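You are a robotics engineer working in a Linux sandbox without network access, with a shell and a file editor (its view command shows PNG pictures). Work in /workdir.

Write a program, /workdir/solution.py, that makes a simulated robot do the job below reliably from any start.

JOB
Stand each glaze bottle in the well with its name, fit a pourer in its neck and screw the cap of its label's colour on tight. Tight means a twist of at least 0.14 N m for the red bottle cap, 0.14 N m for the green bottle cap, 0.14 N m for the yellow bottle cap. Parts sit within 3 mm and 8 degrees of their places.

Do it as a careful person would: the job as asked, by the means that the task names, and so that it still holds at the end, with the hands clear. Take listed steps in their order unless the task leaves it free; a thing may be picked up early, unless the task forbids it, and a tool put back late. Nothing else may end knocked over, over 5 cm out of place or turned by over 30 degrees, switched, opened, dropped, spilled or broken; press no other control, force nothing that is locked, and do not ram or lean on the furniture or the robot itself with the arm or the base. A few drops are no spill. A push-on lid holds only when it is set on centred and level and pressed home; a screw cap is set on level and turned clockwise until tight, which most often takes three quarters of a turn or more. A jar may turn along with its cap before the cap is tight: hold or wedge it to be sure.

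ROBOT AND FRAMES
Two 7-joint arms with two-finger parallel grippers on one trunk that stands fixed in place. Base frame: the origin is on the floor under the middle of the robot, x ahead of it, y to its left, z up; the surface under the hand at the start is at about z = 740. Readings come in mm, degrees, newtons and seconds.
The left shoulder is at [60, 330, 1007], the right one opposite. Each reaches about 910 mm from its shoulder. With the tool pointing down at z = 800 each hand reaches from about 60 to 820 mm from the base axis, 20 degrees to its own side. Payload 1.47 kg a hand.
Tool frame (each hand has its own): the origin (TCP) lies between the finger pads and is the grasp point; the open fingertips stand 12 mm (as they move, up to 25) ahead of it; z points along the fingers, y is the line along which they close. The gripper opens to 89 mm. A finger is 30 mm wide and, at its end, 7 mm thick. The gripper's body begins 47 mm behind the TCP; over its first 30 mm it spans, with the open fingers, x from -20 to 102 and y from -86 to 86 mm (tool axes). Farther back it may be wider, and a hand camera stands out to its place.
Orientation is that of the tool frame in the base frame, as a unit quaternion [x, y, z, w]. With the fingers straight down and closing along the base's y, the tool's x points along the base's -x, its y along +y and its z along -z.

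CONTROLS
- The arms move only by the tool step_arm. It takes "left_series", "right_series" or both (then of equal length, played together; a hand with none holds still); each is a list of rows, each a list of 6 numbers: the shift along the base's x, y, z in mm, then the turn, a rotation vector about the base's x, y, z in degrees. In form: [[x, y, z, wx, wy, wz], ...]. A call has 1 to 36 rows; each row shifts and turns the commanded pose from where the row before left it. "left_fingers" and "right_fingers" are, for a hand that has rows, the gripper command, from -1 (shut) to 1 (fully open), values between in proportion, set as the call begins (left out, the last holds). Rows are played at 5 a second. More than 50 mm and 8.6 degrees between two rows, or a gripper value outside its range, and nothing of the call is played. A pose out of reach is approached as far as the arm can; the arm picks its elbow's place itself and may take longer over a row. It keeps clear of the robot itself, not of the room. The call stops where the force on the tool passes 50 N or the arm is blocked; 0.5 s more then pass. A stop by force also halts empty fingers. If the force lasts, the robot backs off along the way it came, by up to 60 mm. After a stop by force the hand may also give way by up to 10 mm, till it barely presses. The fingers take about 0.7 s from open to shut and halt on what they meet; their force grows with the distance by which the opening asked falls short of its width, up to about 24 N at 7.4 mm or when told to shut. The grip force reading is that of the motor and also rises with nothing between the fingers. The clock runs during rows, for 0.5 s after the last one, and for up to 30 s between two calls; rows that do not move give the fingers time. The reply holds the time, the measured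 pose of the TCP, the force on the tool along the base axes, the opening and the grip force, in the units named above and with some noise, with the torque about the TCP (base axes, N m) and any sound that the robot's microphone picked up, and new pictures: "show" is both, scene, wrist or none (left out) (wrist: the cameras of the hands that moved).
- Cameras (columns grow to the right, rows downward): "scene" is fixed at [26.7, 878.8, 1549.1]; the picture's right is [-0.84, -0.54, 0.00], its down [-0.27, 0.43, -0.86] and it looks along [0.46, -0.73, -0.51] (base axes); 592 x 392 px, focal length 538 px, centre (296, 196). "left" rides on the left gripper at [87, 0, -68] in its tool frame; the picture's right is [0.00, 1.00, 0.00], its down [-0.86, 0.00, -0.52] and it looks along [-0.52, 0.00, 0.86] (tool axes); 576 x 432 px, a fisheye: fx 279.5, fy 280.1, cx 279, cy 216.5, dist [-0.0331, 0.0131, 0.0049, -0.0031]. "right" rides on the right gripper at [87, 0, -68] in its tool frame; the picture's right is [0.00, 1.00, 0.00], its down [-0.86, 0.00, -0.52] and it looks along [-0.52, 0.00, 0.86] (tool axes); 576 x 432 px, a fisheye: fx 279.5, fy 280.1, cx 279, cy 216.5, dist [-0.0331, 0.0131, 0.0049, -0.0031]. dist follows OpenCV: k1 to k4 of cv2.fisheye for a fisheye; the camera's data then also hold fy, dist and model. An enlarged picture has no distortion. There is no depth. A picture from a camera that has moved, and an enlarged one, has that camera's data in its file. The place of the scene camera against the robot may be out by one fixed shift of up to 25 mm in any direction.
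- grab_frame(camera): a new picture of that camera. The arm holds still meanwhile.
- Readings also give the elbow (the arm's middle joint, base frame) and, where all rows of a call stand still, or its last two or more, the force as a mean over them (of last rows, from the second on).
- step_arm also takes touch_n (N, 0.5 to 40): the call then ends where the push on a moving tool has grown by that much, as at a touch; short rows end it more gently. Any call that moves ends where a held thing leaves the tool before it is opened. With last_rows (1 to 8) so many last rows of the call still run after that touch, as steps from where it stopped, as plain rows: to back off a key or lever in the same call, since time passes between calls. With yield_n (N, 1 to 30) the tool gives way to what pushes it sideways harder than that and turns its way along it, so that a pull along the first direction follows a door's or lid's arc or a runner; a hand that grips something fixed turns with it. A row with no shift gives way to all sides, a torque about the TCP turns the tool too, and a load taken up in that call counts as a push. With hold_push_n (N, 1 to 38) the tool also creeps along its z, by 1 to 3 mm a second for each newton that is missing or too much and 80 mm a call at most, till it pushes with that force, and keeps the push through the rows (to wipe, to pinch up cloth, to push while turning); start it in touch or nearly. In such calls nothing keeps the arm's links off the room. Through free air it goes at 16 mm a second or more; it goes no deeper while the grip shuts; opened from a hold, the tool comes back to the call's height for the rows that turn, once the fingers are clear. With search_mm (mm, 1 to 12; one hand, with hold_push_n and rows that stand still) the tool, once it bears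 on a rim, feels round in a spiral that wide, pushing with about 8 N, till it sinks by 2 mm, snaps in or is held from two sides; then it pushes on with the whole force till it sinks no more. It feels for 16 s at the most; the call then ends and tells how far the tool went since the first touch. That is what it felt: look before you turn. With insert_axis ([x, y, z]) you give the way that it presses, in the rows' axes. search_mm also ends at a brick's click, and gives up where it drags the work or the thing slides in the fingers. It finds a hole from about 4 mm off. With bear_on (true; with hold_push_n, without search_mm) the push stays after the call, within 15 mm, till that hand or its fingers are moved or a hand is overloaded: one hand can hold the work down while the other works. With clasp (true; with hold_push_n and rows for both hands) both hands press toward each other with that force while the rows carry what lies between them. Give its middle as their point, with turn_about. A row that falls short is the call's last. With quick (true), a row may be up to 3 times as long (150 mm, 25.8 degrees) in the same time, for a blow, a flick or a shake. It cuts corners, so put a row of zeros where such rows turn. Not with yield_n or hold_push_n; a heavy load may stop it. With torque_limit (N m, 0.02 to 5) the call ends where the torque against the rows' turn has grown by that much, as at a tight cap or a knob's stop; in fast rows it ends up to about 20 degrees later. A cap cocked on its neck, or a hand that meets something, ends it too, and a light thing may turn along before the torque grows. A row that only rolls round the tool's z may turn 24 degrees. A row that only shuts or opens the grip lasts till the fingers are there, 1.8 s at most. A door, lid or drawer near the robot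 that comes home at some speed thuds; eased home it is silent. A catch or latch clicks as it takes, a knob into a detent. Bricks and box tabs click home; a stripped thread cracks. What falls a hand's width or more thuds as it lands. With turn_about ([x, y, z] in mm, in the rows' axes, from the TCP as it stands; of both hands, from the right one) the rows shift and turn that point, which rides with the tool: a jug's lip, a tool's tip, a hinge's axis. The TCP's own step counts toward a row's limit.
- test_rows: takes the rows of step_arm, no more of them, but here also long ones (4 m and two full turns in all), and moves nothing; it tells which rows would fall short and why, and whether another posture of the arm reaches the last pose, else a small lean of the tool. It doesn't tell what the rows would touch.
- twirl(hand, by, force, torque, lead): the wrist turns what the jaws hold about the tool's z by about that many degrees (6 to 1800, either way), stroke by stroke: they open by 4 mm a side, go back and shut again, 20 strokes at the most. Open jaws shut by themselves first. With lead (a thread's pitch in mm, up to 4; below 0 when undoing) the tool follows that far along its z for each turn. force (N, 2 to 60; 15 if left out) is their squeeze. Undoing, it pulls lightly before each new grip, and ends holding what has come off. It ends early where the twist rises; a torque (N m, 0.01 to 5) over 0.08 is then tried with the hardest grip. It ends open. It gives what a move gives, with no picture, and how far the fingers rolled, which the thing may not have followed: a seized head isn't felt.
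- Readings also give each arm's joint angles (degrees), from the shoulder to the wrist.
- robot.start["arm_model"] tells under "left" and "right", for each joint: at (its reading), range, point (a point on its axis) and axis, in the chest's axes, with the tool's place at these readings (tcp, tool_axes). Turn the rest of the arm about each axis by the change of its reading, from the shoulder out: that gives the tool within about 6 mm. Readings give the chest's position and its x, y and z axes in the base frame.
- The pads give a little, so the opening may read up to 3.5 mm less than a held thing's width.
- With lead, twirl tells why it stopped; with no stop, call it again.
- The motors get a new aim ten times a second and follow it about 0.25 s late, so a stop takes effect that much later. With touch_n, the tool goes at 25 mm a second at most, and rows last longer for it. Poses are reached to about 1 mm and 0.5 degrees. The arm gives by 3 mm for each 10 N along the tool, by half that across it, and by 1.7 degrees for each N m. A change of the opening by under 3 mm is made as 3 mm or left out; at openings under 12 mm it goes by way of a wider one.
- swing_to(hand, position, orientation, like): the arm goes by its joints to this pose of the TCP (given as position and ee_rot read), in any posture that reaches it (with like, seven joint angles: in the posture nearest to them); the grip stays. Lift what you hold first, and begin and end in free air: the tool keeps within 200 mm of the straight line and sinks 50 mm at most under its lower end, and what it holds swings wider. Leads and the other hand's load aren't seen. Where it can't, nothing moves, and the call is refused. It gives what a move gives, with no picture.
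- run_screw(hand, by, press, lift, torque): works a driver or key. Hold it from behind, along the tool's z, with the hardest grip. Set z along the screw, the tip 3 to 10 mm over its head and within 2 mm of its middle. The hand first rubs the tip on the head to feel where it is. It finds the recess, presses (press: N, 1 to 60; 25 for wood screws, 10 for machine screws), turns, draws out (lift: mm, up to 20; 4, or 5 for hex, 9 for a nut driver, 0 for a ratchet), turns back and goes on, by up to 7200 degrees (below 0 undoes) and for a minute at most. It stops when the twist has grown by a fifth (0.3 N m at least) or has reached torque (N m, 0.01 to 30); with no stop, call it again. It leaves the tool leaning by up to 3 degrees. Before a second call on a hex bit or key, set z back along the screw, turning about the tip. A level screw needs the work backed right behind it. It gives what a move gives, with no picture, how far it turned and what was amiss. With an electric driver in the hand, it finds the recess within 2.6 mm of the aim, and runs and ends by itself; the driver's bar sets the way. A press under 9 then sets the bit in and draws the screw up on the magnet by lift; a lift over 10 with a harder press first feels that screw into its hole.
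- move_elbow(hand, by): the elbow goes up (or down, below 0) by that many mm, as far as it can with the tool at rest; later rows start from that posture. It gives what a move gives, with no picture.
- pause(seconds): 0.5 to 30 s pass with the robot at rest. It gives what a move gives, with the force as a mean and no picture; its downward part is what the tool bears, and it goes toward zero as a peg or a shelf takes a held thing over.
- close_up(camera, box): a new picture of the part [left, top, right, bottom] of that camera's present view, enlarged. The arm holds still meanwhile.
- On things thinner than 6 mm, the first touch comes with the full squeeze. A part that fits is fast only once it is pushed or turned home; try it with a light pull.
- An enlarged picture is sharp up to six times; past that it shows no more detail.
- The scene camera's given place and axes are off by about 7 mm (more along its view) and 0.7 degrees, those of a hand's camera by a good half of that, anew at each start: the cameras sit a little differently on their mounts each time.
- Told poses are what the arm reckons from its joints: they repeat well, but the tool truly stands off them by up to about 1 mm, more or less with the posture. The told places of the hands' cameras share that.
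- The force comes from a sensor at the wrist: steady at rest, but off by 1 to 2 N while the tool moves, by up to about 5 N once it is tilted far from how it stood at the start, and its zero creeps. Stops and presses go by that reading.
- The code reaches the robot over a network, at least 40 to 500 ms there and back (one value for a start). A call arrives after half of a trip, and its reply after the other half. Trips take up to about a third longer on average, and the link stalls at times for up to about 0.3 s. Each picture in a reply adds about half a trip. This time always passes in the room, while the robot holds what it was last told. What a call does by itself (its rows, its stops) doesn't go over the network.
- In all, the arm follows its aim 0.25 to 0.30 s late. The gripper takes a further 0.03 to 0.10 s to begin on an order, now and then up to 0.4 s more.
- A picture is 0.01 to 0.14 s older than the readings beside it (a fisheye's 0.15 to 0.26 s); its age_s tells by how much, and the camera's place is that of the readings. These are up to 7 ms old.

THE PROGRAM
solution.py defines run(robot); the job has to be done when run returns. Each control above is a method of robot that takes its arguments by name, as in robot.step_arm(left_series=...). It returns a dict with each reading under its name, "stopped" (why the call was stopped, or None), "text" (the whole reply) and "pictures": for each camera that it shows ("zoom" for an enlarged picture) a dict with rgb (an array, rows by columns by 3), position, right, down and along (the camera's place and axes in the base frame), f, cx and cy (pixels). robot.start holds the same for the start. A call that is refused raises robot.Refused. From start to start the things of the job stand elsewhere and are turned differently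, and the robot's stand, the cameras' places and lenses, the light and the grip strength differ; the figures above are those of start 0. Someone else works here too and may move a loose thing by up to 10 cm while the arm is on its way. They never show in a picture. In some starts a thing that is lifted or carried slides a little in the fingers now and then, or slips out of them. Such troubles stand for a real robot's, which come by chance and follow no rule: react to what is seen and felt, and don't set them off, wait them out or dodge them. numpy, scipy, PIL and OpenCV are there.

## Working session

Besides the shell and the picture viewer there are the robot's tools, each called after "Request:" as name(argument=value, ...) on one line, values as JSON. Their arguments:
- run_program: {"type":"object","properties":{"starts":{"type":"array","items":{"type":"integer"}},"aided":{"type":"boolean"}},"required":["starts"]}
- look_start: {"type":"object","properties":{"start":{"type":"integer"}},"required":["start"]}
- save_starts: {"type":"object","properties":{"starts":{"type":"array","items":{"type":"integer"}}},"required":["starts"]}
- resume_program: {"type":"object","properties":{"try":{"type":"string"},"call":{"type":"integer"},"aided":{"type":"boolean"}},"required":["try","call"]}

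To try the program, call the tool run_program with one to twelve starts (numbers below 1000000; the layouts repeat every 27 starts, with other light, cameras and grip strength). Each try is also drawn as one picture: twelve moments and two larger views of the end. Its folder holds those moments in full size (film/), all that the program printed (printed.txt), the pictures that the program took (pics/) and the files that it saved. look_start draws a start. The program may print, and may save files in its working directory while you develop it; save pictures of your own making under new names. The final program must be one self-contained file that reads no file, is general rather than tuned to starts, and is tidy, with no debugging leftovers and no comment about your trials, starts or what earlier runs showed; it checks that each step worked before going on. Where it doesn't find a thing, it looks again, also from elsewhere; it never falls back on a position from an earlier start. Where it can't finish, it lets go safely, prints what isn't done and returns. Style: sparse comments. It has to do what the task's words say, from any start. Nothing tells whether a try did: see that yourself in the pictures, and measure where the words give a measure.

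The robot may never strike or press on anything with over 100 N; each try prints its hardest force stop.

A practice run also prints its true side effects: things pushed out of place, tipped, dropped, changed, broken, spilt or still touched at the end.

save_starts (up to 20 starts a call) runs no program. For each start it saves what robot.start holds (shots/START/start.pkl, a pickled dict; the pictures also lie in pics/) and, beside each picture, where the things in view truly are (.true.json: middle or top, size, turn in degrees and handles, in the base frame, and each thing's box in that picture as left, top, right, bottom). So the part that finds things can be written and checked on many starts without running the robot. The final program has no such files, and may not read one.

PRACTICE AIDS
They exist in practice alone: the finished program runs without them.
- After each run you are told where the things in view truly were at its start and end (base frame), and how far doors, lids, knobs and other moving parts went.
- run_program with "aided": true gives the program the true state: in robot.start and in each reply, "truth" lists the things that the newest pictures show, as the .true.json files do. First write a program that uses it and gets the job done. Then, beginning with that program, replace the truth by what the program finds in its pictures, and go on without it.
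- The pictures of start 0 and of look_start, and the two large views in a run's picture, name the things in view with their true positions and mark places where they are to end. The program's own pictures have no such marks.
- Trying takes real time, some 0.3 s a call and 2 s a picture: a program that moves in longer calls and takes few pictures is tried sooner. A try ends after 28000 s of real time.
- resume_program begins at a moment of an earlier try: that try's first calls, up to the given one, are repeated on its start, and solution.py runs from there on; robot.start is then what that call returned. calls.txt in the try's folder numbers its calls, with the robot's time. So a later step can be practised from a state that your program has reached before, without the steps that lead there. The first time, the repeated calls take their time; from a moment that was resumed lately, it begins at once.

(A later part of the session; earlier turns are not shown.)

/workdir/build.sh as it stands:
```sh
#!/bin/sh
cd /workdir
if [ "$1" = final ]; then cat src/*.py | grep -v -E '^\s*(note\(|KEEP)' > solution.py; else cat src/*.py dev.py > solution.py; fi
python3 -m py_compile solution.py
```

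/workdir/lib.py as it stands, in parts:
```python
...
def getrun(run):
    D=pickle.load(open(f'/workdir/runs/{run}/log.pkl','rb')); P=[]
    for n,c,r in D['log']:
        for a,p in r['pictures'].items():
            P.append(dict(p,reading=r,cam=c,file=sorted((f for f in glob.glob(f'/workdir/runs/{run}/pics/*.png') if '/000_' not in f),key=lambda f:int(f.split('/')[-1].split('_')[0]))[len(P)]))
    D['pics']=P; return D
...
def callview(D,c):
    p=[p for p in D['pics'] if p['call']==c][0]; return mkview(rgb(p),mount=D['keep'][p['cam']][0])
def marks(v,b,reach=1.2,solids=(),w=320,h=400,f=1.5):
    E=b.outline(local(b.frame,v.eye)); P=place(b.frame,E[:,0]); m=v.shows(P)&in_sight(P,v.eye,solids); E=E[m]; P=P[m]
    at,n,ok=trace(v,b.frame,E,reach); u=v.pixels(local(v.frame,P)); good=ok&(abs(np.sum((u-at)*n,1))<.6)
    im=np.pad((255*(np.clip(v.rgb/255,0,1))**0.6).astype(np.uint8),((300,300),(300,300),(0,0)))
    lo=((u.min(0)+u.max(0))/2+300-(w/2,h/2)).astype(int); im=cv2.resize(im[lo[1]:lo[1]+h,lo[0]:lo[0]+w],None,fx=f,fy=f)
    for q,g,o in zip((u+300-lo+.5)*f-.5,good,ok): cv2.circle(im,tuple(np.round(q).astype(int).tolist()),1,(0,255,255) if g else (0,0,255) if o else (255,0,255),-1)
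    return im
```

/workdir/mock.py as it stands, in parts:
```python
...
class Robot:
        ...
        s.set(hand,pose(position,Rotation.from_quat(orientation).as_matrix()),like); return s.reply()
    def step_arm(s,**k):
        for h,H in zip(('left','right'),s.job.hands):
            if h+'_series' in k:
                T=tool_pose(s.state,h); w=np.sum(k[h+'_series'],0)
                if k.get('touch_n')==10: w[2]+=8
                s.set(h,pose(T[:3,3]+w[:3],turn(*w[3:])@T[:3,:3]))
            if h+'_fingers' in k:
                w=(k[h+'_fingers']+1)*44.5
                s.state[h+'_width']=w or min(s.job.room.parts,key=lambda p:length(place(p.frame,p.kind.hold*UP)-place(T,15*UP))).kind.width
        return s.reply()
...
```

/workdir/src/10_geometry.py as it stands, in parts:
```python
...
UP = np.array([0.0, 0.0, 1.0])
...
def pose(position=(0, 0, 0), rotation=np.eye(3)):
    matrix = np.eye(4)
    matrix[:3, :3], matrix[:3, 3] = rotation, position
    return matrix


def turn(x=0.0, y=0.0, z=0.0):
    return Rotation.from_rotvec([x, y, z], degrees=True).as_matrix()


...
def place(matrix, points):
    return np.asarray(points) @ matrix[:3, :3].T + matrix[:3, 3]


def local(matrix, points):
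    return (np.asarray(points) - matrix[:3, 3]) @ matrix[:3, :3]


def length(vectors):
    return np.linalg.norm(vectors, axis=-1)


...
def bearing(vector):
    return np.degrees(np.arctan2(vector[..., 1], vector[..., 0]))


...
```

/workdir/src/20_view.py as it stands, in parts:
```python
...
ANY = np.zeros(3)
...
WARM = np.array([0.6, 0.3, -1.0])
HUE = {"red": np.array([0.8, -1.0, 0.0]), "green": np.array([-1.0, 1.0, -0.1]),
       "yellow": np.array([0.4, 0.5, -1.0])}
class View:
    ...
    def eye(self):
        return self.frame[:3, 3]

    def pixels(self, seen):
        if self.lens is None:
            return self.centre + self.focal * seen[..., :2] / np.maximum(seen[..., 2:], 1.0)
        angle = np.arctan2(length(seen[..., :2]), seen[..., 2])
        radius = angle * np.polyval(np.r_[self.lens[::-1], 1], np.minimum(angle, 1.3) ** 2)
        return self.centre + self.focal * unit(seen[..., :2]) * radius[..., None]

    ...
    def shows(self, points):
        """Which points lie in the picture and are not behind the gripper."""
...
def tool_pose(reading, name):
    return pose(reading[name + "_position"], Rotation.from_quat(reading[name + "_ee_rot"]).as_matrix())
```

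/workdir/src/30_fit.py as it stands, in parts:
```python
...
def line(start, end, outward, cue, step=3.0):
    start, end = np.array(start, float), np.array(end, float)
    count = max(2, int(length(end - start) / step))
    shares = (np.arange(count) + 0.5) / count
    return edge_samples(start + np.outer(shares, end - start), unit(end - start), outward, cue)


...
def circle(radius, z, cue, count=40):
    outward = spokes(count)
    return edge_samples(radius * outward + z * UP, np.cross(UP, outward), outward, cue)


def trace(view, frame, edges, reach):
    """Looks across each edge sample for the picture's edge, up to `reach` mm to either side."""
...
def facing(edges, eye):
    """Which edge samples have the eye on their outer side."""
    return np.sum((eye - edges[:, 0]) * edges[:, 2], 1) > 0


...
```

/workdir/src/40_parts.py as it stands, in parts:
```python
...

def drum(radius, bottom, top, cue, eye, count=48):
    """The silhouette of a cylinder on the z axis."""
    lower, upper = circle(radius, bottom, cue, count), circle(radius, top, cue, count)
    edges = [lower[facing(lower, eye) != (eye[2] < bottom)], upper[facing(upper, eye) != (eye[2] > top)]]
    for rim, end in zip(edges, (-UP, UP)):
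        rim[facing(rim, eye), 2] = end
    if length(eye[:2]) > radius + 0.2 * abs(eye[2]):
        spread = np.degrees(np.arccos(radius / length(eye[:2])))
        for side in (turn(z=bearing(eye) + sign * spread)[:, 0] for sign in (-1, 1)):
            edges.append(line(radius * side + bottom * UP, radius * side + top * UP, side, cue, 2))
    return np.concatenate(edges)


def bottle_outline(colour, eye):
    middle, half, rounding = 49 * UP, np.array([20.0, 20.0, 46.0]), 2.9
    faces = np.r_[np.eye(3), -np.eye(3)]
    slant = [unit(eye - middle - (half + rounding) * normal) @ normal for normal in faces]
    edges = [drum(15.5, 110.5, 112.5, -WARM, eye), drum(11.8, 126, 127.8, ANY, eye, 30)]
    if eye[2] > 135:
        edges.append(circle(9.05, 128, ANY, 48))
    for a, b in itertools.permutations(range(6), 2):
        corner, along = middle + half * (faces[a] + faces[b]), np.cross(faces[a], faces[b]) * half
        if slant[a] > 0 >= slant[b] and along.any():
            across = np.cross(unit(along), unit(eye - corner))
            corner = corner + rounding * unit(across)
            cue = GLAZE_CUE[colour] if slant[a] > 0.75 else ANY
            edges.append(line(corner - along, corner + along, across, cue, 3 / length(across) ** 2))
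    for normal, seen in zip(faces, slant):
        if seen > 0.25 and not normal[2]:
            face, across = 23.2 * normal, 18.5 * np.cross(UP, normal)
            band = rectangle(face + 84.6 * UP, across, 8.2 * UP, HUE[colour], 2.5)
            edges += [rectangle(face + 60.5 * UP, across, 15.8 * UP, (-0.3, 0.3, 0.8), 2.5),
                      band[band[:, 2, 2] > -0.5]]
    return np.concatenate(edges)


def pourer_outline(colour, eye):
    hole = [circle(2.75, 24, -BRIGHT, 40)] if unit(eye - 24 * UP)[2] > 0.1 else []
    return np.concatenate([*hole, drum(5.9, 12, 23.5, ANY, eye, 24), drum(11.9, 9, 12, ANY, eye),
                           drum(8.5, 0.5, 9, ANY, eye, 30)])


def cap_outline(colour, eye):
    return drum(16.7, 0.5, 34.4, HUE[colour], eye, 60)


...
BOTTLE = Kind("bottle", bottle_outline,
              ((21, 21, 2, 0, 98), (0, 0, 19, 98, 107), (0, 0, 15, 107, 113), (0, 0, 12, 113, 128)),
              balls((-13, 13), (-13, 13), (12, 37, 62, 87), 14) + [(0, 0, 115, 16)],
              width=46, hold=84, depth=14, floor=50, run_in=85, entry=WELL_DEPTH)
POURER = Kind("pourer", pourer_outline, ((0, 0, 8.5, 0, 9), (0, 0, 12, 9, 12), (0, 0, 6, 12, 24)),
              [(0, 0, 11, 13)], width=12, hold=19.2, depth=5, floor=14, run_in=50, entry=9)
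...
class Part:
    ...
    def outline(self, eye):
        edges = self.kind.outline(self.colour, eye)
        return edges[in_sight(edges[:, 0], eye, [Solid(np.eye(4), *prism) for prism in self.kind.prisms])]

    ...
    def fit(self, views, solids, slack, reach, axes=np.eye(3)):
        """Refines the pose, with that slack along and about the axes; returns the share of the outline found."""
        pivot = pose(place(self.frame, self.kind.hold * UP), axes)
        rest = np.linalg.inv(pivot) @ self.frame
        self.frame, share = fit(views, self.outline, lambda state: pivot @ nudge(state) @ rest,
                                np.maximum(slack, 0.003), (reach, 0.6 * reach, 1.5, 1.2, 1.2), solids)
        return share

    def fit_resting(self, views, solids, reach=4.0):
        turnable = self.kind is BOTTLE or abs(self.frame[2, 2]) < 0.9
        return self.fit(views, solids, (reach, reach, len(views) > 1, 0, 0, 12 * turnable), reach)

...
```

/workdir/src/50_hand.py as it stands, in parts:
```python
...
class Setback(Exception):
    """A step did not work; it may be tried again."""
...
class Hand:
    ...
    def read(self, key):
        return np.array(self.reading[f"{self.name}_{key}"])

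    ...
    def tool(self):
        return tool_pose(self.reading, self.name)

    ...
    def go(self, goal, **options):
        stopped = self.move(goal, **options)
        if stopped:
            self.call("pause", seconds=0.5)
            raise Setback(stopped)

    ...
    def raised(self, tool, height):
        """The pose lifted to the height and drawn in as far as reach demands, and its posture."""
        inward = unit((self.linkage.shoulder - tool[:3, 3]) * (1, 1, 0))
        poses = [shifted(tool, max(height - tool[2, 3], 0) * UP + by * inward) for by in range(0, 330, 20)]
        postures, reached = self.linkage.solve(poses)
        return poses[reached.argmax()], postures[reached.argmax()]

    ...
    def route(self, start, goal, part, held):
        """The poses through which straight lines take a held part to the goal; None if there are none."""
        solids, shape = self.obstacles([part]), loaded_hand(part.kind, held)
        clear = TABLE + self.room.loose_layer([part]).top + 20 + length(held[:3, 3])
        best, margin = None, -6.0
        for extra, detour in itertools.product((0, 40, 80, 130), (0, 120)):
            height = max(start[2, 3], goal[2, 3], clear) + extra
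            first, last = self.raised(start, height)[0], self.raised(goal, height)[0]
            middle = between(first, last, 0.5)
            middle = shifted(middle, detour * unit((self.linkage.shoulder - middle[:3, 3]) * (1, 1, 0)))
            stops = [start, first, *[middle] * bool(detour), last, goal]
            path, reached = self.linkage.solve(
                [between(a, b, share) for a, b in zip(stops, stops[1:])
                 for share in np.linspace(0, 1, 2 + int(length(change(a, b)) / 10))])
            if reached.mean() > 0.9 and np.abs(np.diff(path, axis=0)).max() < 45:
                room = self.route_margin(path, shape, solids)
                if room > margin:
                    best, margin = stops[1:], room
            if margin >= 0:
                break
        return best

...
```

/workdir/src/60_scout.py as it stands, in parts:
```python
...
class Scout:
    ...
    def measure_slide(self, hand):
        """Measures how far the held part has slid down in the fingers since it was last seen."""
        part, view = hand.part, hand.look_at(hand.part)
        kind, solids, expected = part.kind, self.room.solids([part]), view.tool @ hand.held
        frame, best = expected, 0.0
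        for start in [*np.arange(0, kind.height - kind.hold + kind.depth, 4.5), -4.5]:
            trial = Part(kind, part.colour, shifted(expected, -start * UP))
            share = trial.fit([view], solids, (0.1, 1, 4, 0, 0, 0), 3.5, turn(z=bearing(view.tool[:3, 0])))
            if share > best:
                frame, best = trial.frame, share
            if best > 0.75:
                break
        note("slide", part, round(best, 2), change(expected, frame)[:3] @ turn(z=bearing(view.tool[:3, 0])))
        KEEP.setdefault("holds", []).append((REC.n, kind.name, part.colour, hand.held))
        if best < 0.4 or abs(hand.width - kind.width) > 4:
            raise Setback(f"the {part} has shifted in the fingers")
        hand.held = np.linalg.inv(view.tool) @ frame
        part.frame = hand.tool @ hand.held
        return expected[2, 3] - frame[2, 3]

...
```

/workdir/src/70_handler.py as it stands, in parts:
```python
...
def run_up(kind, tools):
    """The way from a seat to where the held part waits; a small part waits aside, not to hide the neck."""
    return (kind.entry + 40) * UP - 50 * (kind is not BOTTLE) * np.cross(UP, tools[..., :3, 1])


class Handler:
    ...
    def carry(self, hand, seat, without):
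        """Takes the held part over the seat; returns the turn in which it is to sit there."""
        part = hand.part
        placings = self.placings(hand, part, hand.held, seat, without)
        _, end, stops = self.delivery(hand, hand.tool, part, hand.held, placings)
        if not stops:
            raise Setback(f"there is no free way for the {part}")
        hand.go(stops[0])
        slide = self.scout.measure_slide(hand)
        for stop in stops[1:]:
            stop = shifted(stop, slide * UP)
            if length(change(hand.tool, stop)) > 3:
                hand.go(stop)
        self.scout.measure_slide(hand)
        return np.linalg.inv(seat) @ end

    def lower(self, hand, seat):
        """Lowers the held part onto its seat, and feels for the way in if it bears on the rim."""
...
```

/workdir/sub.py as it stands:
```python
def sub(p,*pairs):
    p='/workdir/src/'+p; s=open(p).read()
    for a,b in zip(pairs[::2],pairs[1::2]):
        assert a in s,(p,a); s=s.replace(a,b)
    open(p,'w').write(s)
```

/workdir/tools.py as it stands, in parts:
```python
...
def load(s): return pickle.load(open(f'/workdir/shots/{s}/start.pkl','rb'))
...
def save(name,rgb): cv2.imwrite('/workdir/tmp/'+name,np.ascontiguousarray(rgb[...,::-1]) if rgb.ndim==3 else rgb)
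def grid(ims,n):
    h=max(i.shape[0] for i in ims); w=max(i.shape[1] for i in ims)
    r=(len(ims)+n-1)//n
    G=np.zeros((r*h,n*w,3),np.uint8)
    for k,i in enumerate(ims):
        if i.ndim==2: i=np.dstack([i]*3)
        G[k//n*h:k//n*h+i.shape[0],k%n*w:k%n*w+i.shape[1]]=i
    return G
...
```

View /workdir/tmp/a.png

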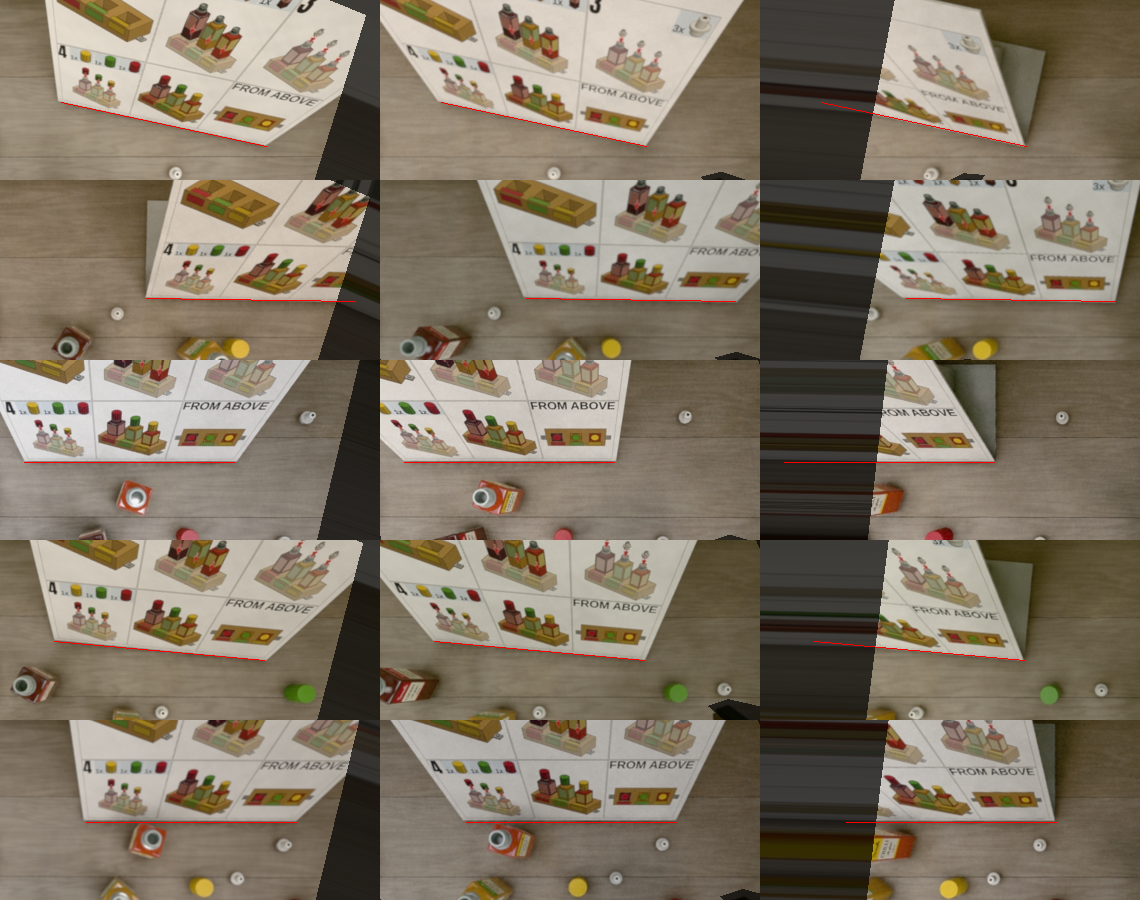

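```bash
cd /workdir && grep -v -E "close_up|pause" runs/020_start16/trace.txt | grep -B29 -m1 "SETBACK" | sed 's/ M \[[^]]*\]//; s/step_arm/st/; s/{} //; s/: the force on the tool.*//' | tr -s ' ' | cut -c1-150; cat > t25.py <<'EOF'
from lib import *
import sys
ims=[]
for a in sys.argv[1:]:
    run,cs=a.split(':'); D=getrun(run)
    for c in map(int,cs.split(',')):
        _,kind,col,held=[h for h in D['keep']['holds'] if h[0]==c][0]; v=callview(D,c)
        ims.append(marks(v,Part(globals()[kind.upper()],col,v.tool@held),w=380,h=380,f=1))
save('a.png',grid(ims,3))
EOF
python3 t25.py 020_start16:310,313 020_start15:282
```

```text
 # inspect yellow cap 0.95 [-0.76 -0.04 1.17 -0.02 -0.15 -0. ] [ 575.89 -146.43 884.17]
 # STEP screw its cap on green
 # grasp green cap [ 637.53 -416.67] right 19 18 tilt 30 open 55.5
293 swing_to r 462.3 [331.2, -203.1, 899.9] F [-0.4, -0.3, 0.7] w 49.7 q [24, -29, 1, 156, 1, 54, -1] 
294 swing_to r 464.8 [655.4, -387.1, 822.0] F [-0.5, 0.5, 0.4] w 49.7 q [6, 48, -3, 72, -23, 78, -48] 
295 st r {'right_fingers': 0.247191011235955} 465.8 [655.0, -386.7, 822.5] F [-0.4, -0.1, 0.7] w 55.4 q [6, 48, -3, 72, -23, 78, -48] 
 # locate green cap 0.91 [ 637.22 -417.32 740. ] [-0.31 -0.65 -0. ]
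298 st r {'touch_n': 6} 468.8 [648.6, -398.5, 800.6] F [-0.5, -0.2, 0.6] w 55.4 q [5, 48, -4, 76, -23, 75, -48] 
 # locate green cap 0.76 [ 638.31 -416. 741.31] [ 1.09 1.32 -0. ]
301 st r {'touch_n': 6} 472.0 [641.5, -409.4, 775.5] F [-0.5, -0.3, 0.7] w 55.4 q [4, 48, -4, 79, -24, 70, -47] 
 # locate green cap 0.95 [ 638.35 -415.97 741.3 ] [ 0.04 0.03 -0. ]
304 st r {'right_fingers': -1.0} 474.7 [641.6, -409.4, 775.9] F [-0.4, -0.3, 0.7] w 32.8 q [4, 48, -4, 79, -24, 70, -47] 
305 st r 477.6 [641.4, -409.3, 957.4] F [-0.4, -0.2, -0.1] w 32.8 q [5, 37, -4, 68, -22, 91, -56] 
 # slide green cap 0.84 [ 0. -0.42 0.1 ]
308 st r 483.1 [555.5, -103.7, 958.0] F [-0.5, 0.1, 0.8] w 32.8 q [28, 40, 5, 62, -17, 105, -28] 
 # slide green cap 0.47 [-0. -0.4 -0.04]
 # locate green pourer 0.75 [574.93 -67.28 870.19] [-0.35 -0.56 -0. ]
312 st r 486.3 [576.0, -59.7, 944.8] F [-0.2, -0.1, 0.5] w 32.8 q [33, 47, 6, 52, -23, 104, -37] 
313 st r {'touch_n': 8} 487.8 [575.6, -60.3, 922.4] F [-0.5, 0.1, 0.7] w 32.8 q [32, 47, 7, 56, -22, 101, -37] 
314 st r {'touch_n': 8} 488.6 [576.1, -60.1, 922.4] F [-0.3, -0.1, 0.5] w 32.8 q [32, 47, 7, 56, -22, 101, -37] 
315 st r {'touch_n': 10} 490.5 [577.7, -60.5, 918.5] F [-0.2, 0.0, 0.5] w 32.8 q [32, 47, 7, 56, -22, 100, -37] stopped in row 6 (right hand)
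 # lower green cap [ 1.5 -0.29 9.41]
 # slide green cap 0.48 [-0. -0.03 0.02]
318 st r {'hold_push_n': 12, 'search_mm': 3, 'insert_axis': [0, 0, -1]} 504.0 [575.4, -56.4, 910.7] F [0.3, -0.4, 0.7] w 32.4 q [33, 47, 6, 58, -23, 9
 # slide green cap 0.54 [-0.01 0.58 -0.03]
 # searched green cap [-0.43 3.39 1.68]
321 st r {'right_fingers': 0.0674157303370786} 506.8 [575.5, -56.5, 910.7] F [-0.3, 0.0, 0.5] w 47.5 q [33, 47, 6, 58, -23, 99, -35] 
324 st r 509.5 [581.0, -30.7, 958.4] F [-0.4, -0.1, 0.3] w 47.5 q [38, 63, 4, 22, -23, 118, -41] 
 # inspect green cap 0.9 [ 1.22 2.34 1.19 -1.3 0.58 -0. ] [576.33 -64.55 893.18]
 # SETBACK the green cap does not sit rightTraceback (most recent call last):
  File "/workdir/t25.py", line 7, in <module>
    _,kind,col,held=[h for h in D['keep']['holds'] if h[0]==c][0]; v=callview(D,c)
                    ~~~~~~~~~~~~~~~~~~~~~~~~~~~~~~~~~~~~~~~~~~^^^
IndexError: list index out of range
```

View /workdir/tmp/a.png

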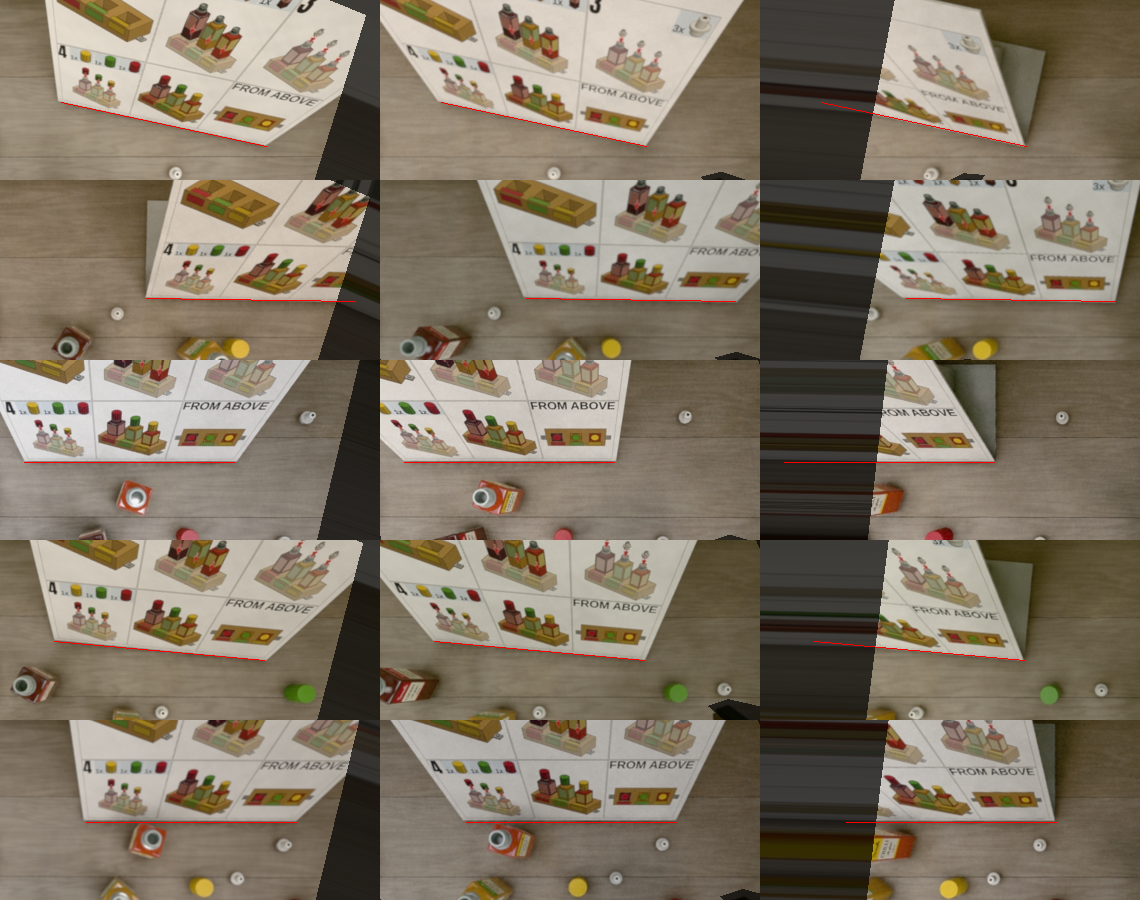

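```bash
cd /workdir && python3 t25.py 020_start16:307,310 020_start15:282 && cp tmp/a.png tmp/b.png && python3 - <<'EOF'
from lib import *
D=getrun('020_start16'); v=callview(D,311)
for p in D['pics']:
    if p['call'] in (303,307,310,317): print(p['call'],[(t['name'][:9],t['centre'],t['tilt']) for t in p['reading']['truth'] if t['name'].startswith('green') or 'pourer' in t['name'] and abs(t['centre'][1]+65)<9], p['reading']['right_position'])
a=cv2.imread('tmp/b.png')[...,::-1]
save('a.png',np.concatenate([a,marks(v,Part(POURER,None,pose((574.93,-67.28,870.19))),w=380,h=380,f=1)],1))
EOF
```

```text
303 [('white pou', [575.0, -65.0, 883.0], 0), ('green bot', [637.0, -415.0, 757.0], 0)] [641.6, -409.4, 775.9]
307 [('white pou', [575.0, -65.0, 883.0], 0), ('green bot', [637.0, -416.0, 940.0], 0)] [641.5, -409.4, 957.9]
310 [('white pou', [575.0, -65.0, 883.0], 0), ('green bot', [550.0, -110.0, 940.0], 0)] [555.3, -103.8, 957.6]
317 [('white pou', [575.0, -65.0, 883.0], 0), ('green bot', [573.0, -68.0, 900.0], 1)] [576.4, -60.6, 918.5]
```

View /workdir/tmp/a.png

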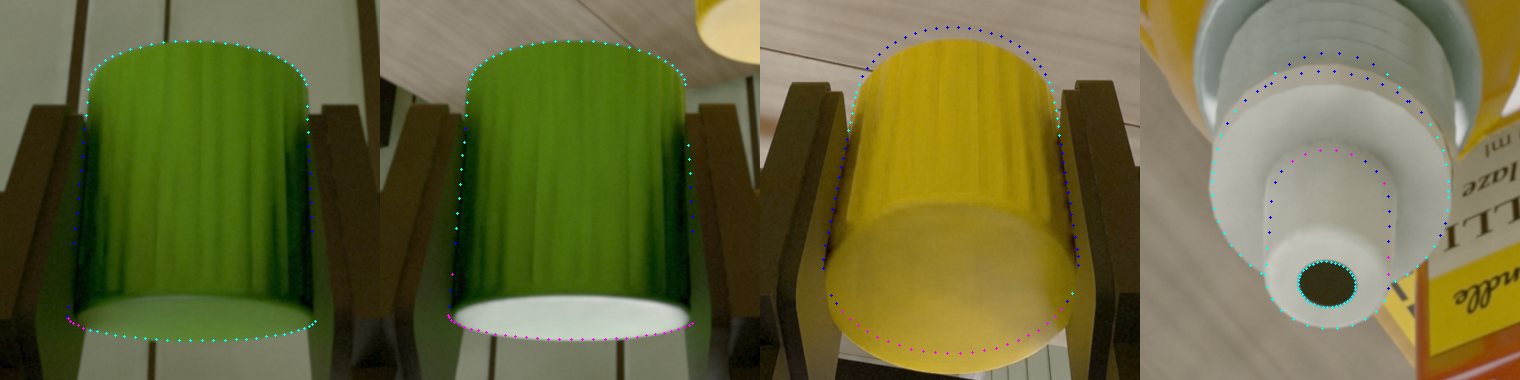

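```bash
cd /workdir && grep -v -E "close_up|pause" runs/020_start15/trace.txt | grep -B11 -A3 -m1 " 3.14\]" | sed 's/ M \[[^]]*\]//; s/step_arm/st/; s/{} //; s/ q \[.*//' | tr -s ' ' | cut -c1-150; cat > t26.py <<'EOF'
from lib import *
import re,collections,sys
def approaches(prefix,kind):
    for d in sorted(glob.glob(f'runs/{prefix}*')):
        run=d.split('/')[-1]; D=getrun(run); cs=[]; c=0
        for l in open(d+'/trace.txt'):
            if 'close_up' in l: c=int(l.split()[0])
            if '# grasp' in l or 'swing_to' in l: cs=[]
            m=re.match(r'\s+# locate (\w+) '+kind+' (.*)',l)
            if m:
                cs.append(c); v=np.array(re.findall(r'-?\d+\.?\d*',m[2]),float)
                if len(cs)==3 and cs[2]-cs[0]<9: yield run,D,cs,m[1],v[1:4]
if __name__=='__main__':
  for kind in sys.argv[2:]:
    R=collections.defaultdict(list); Z=[]
    for run,D,cs,col,p in approaches(sys.argv[1],kind):
        V=[callview(D,c) for c in cs]; b=Part(globals()[kind.upper()],col,pose(p)); sh=b.fit(V,[],(3,3,5,0,0,0),3)
        z=b.frame[2,3]-(740 if p[2]<800 else 874.5); zs=[]
        for v in V:
            b1=Part(b.kind,col,b.frame); b1.fit([v],[],(9,9,9,0,0,0),2); zs.append(b1.frame[2,3]-b.frame[2,3])
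            E=b.outline(local(b.frame,v.eye)); P=place(b.frame,E[:,0]); m=v.shows(P); E=E[m]; P=P[m]
            at,nn,ok=trace(v,b.frame,E,1.0); u=v.pixels(local(v.frame,P)); d=np.sum((at-u)*nn,1); near=E[:,0,:2]@local(b.frame,v.eye)[:2]>0
            for e,x,o,n in zip(E,d,ok,near):
                R[('r%.1f'%length(e[0,:2]),'side' if abs(e[1,2])>.9 else 'z%.1f %s'%(e[0,2],'near' if n else 'far'))].append(x if o else np.nan)
        Z.append([sh,z,*zs,p[2]>800])
    for k in sorted(R):
        a=np.array(R[k])
        if len(a)>60: print(k,len(a),'found %.2f'%np.isfinite(a).mean(),np.nanpercentile(a,(10,30,50,70,90)))
    Z=np.array(Z)
    for up in (0,1):
        if (Z[:,-1]==up).any(): print(np.percentile(Z[Z[:,-1]==up,:-1],(0,15,50,85,100),axis=0).T.round(2).tolist())
EOF
python3 t26.py 020 pourer cap
```

```text
266 swing_to r 359.9 [537.7, -308.9, 830.9] F [0.5, -0.3, -0.5] w 26.1
267 st r {'right_fingers': 0.247191011235955} 361.4 [537.1, -309.3, 830.9] F [0.4, -0.2, -0.2] w 55.1
 # locate yellow cap 1.0 [ 538.37 -308.69 740. ] [1.29 0.09 0. ]
270 st r {'touch_n': 6} 364.5 [537.8, -308.3, 807.6] F [0.4, -0.3, -0.3] w 55.1
 # locate yellow cap 1.0 [ 538.21 -308.79 740.11] [-0.16 -0.09 0. ]
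273 st r {'touch_n': 6} 367.9 [538.3, -308.4, 775.9] F [0.6, -0.2, -0.1] w 55.1
 # locate yellow cap 0.98 [ 537.98 -308.74 739.73] [-0.23 0.04 0. ]
276 st r {'right_fingers': -1.0} 370.7 [538.3, -308.4, 776.1] F [0.5, 0.0, -0.1] w 32.5
277 st r 373.6 [538.3, -308.4, 959.1] F [0.7, -0.2, -0.2] w 32.5
 # slide yellow cap 0.69 [-0.02 0.26 -0. ]
280 st r 377.2 [577.6, -207.7, 959.7] F [0.2, -0.3, -0.1] w 32.5
 # slide yellow cap 0.69 [-0.02 -0.07 3.14]
 # locate yellow pourer 0.81 [ 624.94 -194.37 870.02] [-0.43 0.05 0. ]
284 st r 384.5 [625.8, -194.0, 943.6] F [0.3, -0.2, -0.2] w 32.5
285 st r {'touch_n': 8} 386.1 [625.1, -194.6, 921.3] F [0.3, -0.2, -0.5] w 32.5
('r11.9', 'side') 344 found 1.00 [-0.13 -0.03  0.03  0.11  0.2 ]
('r11.9', 'z12.0 far') 1553 found 0.98 [-0.11 -0.03  0.02  0.08  0.17]
('r11.9', 'z12.0 near') 237 found 0.98 [-0.08  0.01  0.07  0.12  0.21]
('r11.9', 'z9.0 near') 1923 found 1.00 [-0.93 -0.07  0.06  0.14  0.28]
('r2.7', 'z24.0 near') 148 found 1.00 [-0.13 -0.05 -0.01  0.02  0.11]
('r2.8', 'z24.0 far') 1768 found 1.00 [-0.11 -0.03  0.01  0.04  0.12]
('r2.8', 'z24.0 near') 1652 found 1.00 [-0.13 -0.08 -0.02  0.02  0.1 ]
('r5.9', 'side') 860 found 0.99 [-0.23  0.13  0.23  0.32  0.52]
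('r5.9', 'z12.0 near') 1057 found 0.84 [0.26 0.46 0.55 0.63 0.78]
('r5.9', 'z23.5 far') 1080 found 0.99 [-0.31 -0.1  -0.04  0.02  0.15]
('r8.5', 'side') 62 found 0.97 [-0.03  0.12  0.27  0.69  1.09]
('r8.5', 'z0.5 near') 999 found 1.00 [-0.54 -0.3  -0.22 -0.13  0.11]
('r8.5', 'z9.0 far') 129 found 0.46 [-1.22 -1.05 -0.85 -0.28  0.29]
[[0.78, 0.82, 0.87, 0.91, 0.93], [-1.41, -0.27, 0.2, 0.68, 1.58], [-1.01, -0.45, 0.43, 0.78, 1.02], [-0.35, -0.12, 0.31, 0.79, 1.09], [-0.58, -0.07, 0.24, 0.57, 0.77]]
('r16.7', 'side') 5536 found 1.00 [0.04 0.16 0.23 0.29 0.38]
('r16.7', 'z0.5 near') 4666 found 1.00 [-0.2  -0.11 -0.04  0.02  0.12]
('r16.7', 'z34.4 far') 5490 found 1.00 [-0.21 -0.09 -0.02  0.03  0.12]
('r16.7', 'z34.4 near') 824 found 1.00 [-0.27 -0.12 -0.03  0.04  0.14]
[[0.95, 0.98, 1.0, 1.0, 1.0], [-0.83, -0.19, 0.31, 0.71, 1.48], [-0.29, 0.03, 0.27, 0.5, 0.98], [-0.29, -0.16, 0.05, 0.19, 0.38], [-0.48, -0.18, -0.03, 0.05, 0.28]]
[[0.96, 0.97, 0.99, 1.0, 1.0], [-0.58, 0.39, 0.81, 1.12, 1.69], [-0.16, 0.16, 0.34, 0.56, 0.91], [-0.37, -0.06, 0.11, 0.23, 0.4], [-0.34, -0.2, -0.08, 0.01, 0.13]]
```

```bash
cd /workdir && cat > slides.py <<'EOF'
from lib import *
import sys
np.set_printoptions(precision=1)
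for d in sorted(glob.glob(f'runs/{sys.argv[1]}*')):
    D=pickle.load(open(d+'/log.pkl','rb')); T={list(r['pictures'].values())[0]['call']:(c,r) for n,c,r in D['log']}
    last=None
    for c,kind,col,held in D['keep'].get('holds',[]):
        h,r=T[c]; tool=tool_pose(r,h); K=globals()[kind.upper()]; e=place(tool@held,K.height/2*UP)
        ts=[t for t in r['truth'] or [] if t['name'].endswith(kind)]
        if not ts: continue
        t=min(ts,key=lambda t:length(t['centre']-e)); R=turn(z=bearing(tool[:3,0])); rel=(t['centre']-tool[:3,3])@R; err=(t['centre']-e)@R
        if length(err)>2.6 or t['tilt']>2: print(d[5:],c,kind,'tilt',round(np.degrees(np.arcsin(tool[2,0]))),'true-expected',err,'lean',t['tilt'],'w',r[h+'_width'],'step',(rel-last[1]) if last and c-last[0]<9 else '')
        last=(c,rel)
EOF
python3 slides.py "0[12][90]"
```

```text
019_start1 83 bottle tilt 0 true-expected [  0.3   0.9 -10.2] lean 0 w 46.0 step [-0.2 -0.2 -9.8]
019_start22 82 bottle tilt 40 true-expected [ 0.9 -0.2 -3.6] lean 2 w 45.9 step [ 1.  -0.2 -3.8]
019_start22 200 pourer tilt 0 true-expected [ 0.2 -0.1  0.1] lean 3 w 12.3 step 
019_start4 171 pourer tilt 0 true-expected [2.3 0.6 0.4] lean 3 w 12.5 step 
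019_start4 174 pourer tilt 0 true-expected [2.4 0.2 2.2] lean 2 w 12.5 step [ 0.1 -0.4 -0.1]
019_start4 179 pourer tilt 0 true-expected [ 2.3 -0.1  2.1] lean 3 w 12.5 step [-0.  -0.1 -0.2]
019_start4 182 pourer tilt 0 true-expected [1.6 0.1 2.6] lean 1 w 12.5 step [-0.9  0.6  0.6]
019_start4 322 cap tilt 29 true-expected [-0.4 -0.1  0.3] lean 3 w 32.8 step [-0.1  0.  -0.1]
019_start5 118 bottle tilt 0 true-expected [ 1.6 -0.3 -3. ] lean 0 w 46.0 step [ 0.1 -0.4 -2.7]
019_start5 213 pourer tilt 0 true-expected [-0.   0.9 -2.5] lean 0 w 12.2 step [ 0.3  0.1 -2.5]
019_start8 149 bottle tilt 0 true-expected [2.3 1.  0.8] lean 0 w 46.0 step [ 1.6 -0.7  1. ]
019_start9 83 bottle tilt 20 true-expected [ 0.3  0.2 -5.7] lean 1 w 46.1 step [-0.4 -0.1 -5.4]
019_start9 180 pourer tilt 0 true-expected [ 2.6 -0.9  0.7] lean 0 w 12.5 step 
019_start9 244 pourer tilt -20 true-expected [ 3.7 -0.5 -0.4] lean 1 w 12.5 step 
019_start9 247 pourer tilt -20 true-expected [ 3.9 -0.1  0.4] lean 1 w 12.5 step [0.2 0.2 0.8]
019_start9 253 pourer tilt -20 true-expected [ 3.8 -0.3  0.3] lean 1 w 12.5 step [-0.3  0.1 -0.1]
019_start9 256 pourer tilt -20 true-expected [ 4.1 -0.1 -0.1] lean 7 w 12.5 step [ 0.6  0.1 -0.4]
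019_start9 260 pourer tilt -20 true-expected [ 4.3 -1.1  0.7] lean 7 w 12.5 step [-0.1 -1.   0.8]
019_start9 264 pourer tilt -20 true-expected [3.5 0.6 1.3] lean 7 w 12.5 step [-0.5  1.6  0.6]
020_start15 164 bottle tilt 10 true-expected [-0.7 -0.6 -3.9] lean 1 w 46.1 step 
020_start15 282 cap tilt 0 true-expected [-0.1 -0.4  3.6] lean 0 w 32.5 step [0.8 0.7 3.4]
020_start16 317 cap tilt -29 true-expected [-0.8  2.1 -1.4] lean 1 w 32.8 step [-0.  -0.1 -0.9]
020_start16 387 cap tilt -1 true-expected [-1.5  1.7 -1.5] lean 0 w 33.5 step 
020_start24 94 bottle tilt 10 true-expected [-0.5  0.3 -7.4] lean 1 w 45.9 step [-0.4 -0.2 -6.4]
```

```bash
cd /workdir && python3 - <<'EOF'
from sub import sub
s=open('src/40_parts.py').read()
a=s.index('def drum('); b=s.index('def bottle_outline')
s=s[:a]+'''def drum(lower, upper, cue, eye, count=48, swell=0.0):
    """The silhouette of a round body between two rims (radius, z); its side swells past rounded rims."""
    edges = []
    for (radius, z), end in ((lower, -1), (upper, 1)):
        rim = circle(radius, z, cue, count)
        near = facing(rim, eye)
        rim[near, 2] = end * UP
        edges.append(rim[near != (end * (eye[2] - z) > 0)])
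    if length(eye[:2]) > lower[0] + 0.2 * abs(eye[2]):
        spread = np.degrees(np.arccos(lower[0] / length(eye[:2])))
        for side in (turn(z=bearing(eye) + sign * spread)[:, 0] for sign in (-1, 1)):
            edges.append(line(*((radius + swell) * side + z * UP for radius, z in (lower, upper)), side, cue, 2))
    return np.concatenate(edges)


'''+s[b:]
open('src/40_parts.py','w').write(s)
sub('40_parts.py','drum(15.5, 110.5, 112.5, -WARM, eye), drum(11.8, 126, 127.8, ANY, eye, 30)','drum((15.5, 110.5), (15.5, 112.5), -WARM, eye), drum((11.8, 126), (11.8, 127.8), ANY, eye, 30)',
'''[*hole, drum(5.9, 12, 23.5, ANY, eye, 24), drum(11.9, 9, 12, ANY, eye),
                           drum(8.5, 0.5, 9, ANY, eye, 30)])''','''[*hole, drum((6.45, 12), (5.87, 23.5), ANY, eye, 24),
                           drum((11.95, 9), (11.95, 12), ANY, eye), drum((8.3, 0.5), (8.3, 9), ANY, eye, 30, 0.4)])''',
'''    return drum(16.7, 0.5, 34.4, HUE[colour], eye, 60)''','''    edges = drum((16.7, 0.55), (16.7, 34.35), HUE[colour], eye, 60, 0.23)
    edges[edges[:, 0, 2] > 34.3, 3] = ANY   # glare may take the colour from the top
    return edges''',
'(reach, reach, len(views) > 1, 0, 0, 12 * turnable)','(reach, reach, 1, 0, 0, 12 * turnable)')
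sub('60_scout.py','''        if best < 0.4 or abs(hand.width - kind.width) > 4:
            raise Setback(f"the {part} has shifted in the fingers")
''','','frame, best = expected, 0.0','frame, best = expected, 0.35')
sub('70_handler.py','''    return (kind.entry + 40) * UP - 50 * (kind is not BOTTLE) * np.cross(UP, tools[..., :3, 1])''',
'''    aside = 0 if kind is BOTTLE else 70 - 25 * tools[..., 2, :1]
    return (kind.entry + 40) * UP - aside * np.cross(UP, tools[..., :3, 1])''',
'''        hand.go(stops[0])
        slide = self.scout.measure_slide(hand)
''','''        hand.go(stops[0], step=15)
        slide = max(self.scout.measure_slide(hand), 0)
''')
sub('50_hand.py','for by in range(0, 330, 20)]','for by in range(0, 330, 10)]',
'''        best, margin = None, -6.0
''','''        lifted = self.raised(start, start[2, 3] + 60)[0]
        best, margin = None, -6.0
''','height = max(start[2, 3], goal[2, 3], clear) + extra','height = max(lifted[2, 3], goal[2, 3], clear) + extra','stops = [start, first,','stops = [start, lifted, first,')
EOF
python3 t26.py 020 pourer cap; ./build.sh; cat tmp/mock1.txt
```

```text
('r11.9', 'side') 232 found 1.00 [-0.16 -0.07 -0.    0.07  0.15]
('r11.9', 'z12.0 far') 1188 found 0.98 [-0.15 -0.06 -0.01  0.04  0.13]
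('r11.9', 'z12.0 near') 179 found 0.98 [-0.12 -0.03  0.02  0.08  0.17]
('r11.9', 'z9.0 near') 1468 found 1.00 [-0.93 -0.09  0.02  0.11  0.25]
('r12.0', 'side') 112 found 0.99 [-0.25 -0.1  -0.01  0.06  0.14]
('r12.0', 'z12.0 far') 370 found 0.97 [-0.14 -0.07 -0.01  0.04  0.15]
('r12.0', 'z9.0 near') 454 found 1.00 [-0.77 -0.06  0.03  0.11  0.24]
('r2.7', 'z24.0 near') 148 found 1.00 [-0.13 -0.06 -0.02  0.02  0.11]
('r2.8', 'z24.0 far') 1768 found 1.00 [-0.11 -0.03  0.01  0.05  0.12]
('r2.8', 'z24.0 near') 1652 found 1.00 [-0.13 -0.08 -0.02  0.02  0.1 ]
('r5.9', 'side') 172 found 0.99 [-0.58 -0.23  0.03  0.15  0.23]
('r5.9', 'z23.5 far') 1080 found 0.99 [-0.29 -0.07 -0.01  0.05  0.18]
('r6.0', 'side') 172 found 0.99 [-0.48 -0.04  0.04  0.12  0.23]
('r6.2', 'side') 172 found 0.98 [-0.21 -0.08  0.    0.08  0.2 ]
('r6.3', 'side') 172 found 1.00 [-0.26 -0.17 -0.1   0.04  0.19]
('r6.4', 'side') 172 found 1.00 [-0.31 -0.21 -0.05  0.1   0.22]
('r6.5', 'z12.0 near') 1056 found 0.85 [-0.16  0.    0.09  0.16  0.49]
('r8.3', 'z0.5 near') 959 found 1.00 [-0.57 -0.15 -0.07  0.02  0.2 ]
('r8.3', 'z9.0 far') 126 found 0.53 [-1.18 -1.02 -0.8  -0.49  0.36]
('r8.7', 'side') 70 found 0.97 [-0.22 -0.05  0.11  0.7   1.04]
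[[0.82, 0.86, 0.9, 0.92, 0.95], [-1.48, -0.36, 0.18, 0.61, 1.48], [-5.44, -0.86, 0.21, 0.47, 0.63], [-0.68, -0.21, 0.12, 0.52, 0.68], [-0.66, -0.22, 0.11, 0.33, 0.48]]
('r16.7', 'z0.6 near') 4667 found 1.00 [-0.14 -0.04  0.02  0.08  0.17]
('r16.7', 'z34.4 far') 5490 found 1.00 [-0.2  -0.07  0.    0.06  0.16]
('r16.7', 'z34.4 near') 823 found 1.00 [-0.24 -0.08  0.    0.09  0.22]
('r16.9', 'side') 5536 found 1.00 [-0.15 -0.03  0.02  0.08  0.16]
[[0.94, 0.97, 0.99, 1.0, 1.0], [-0.85, -0.19, 0.26, 0.66, 1.5], [-0.28, -0.03, 0.22, 0.44, 1.11], [-0.24, -0.11, 0.03, 0.15, 0.68], [-0.4, -0.18, -0.05, 0.06, 0.09]]
[[0.93, 0.96, 0.98, 1.0, 1.0], [-0.71, 0.24, 0.7, 1.01, 1.39], [-0.24, 0.04, 0.2, 0.42, 0.63], [-0.28, -0.06, 0.07, 0.21, 0.37], [-0.32, -0.22, -0.06, 0.01, 0.1]]
```

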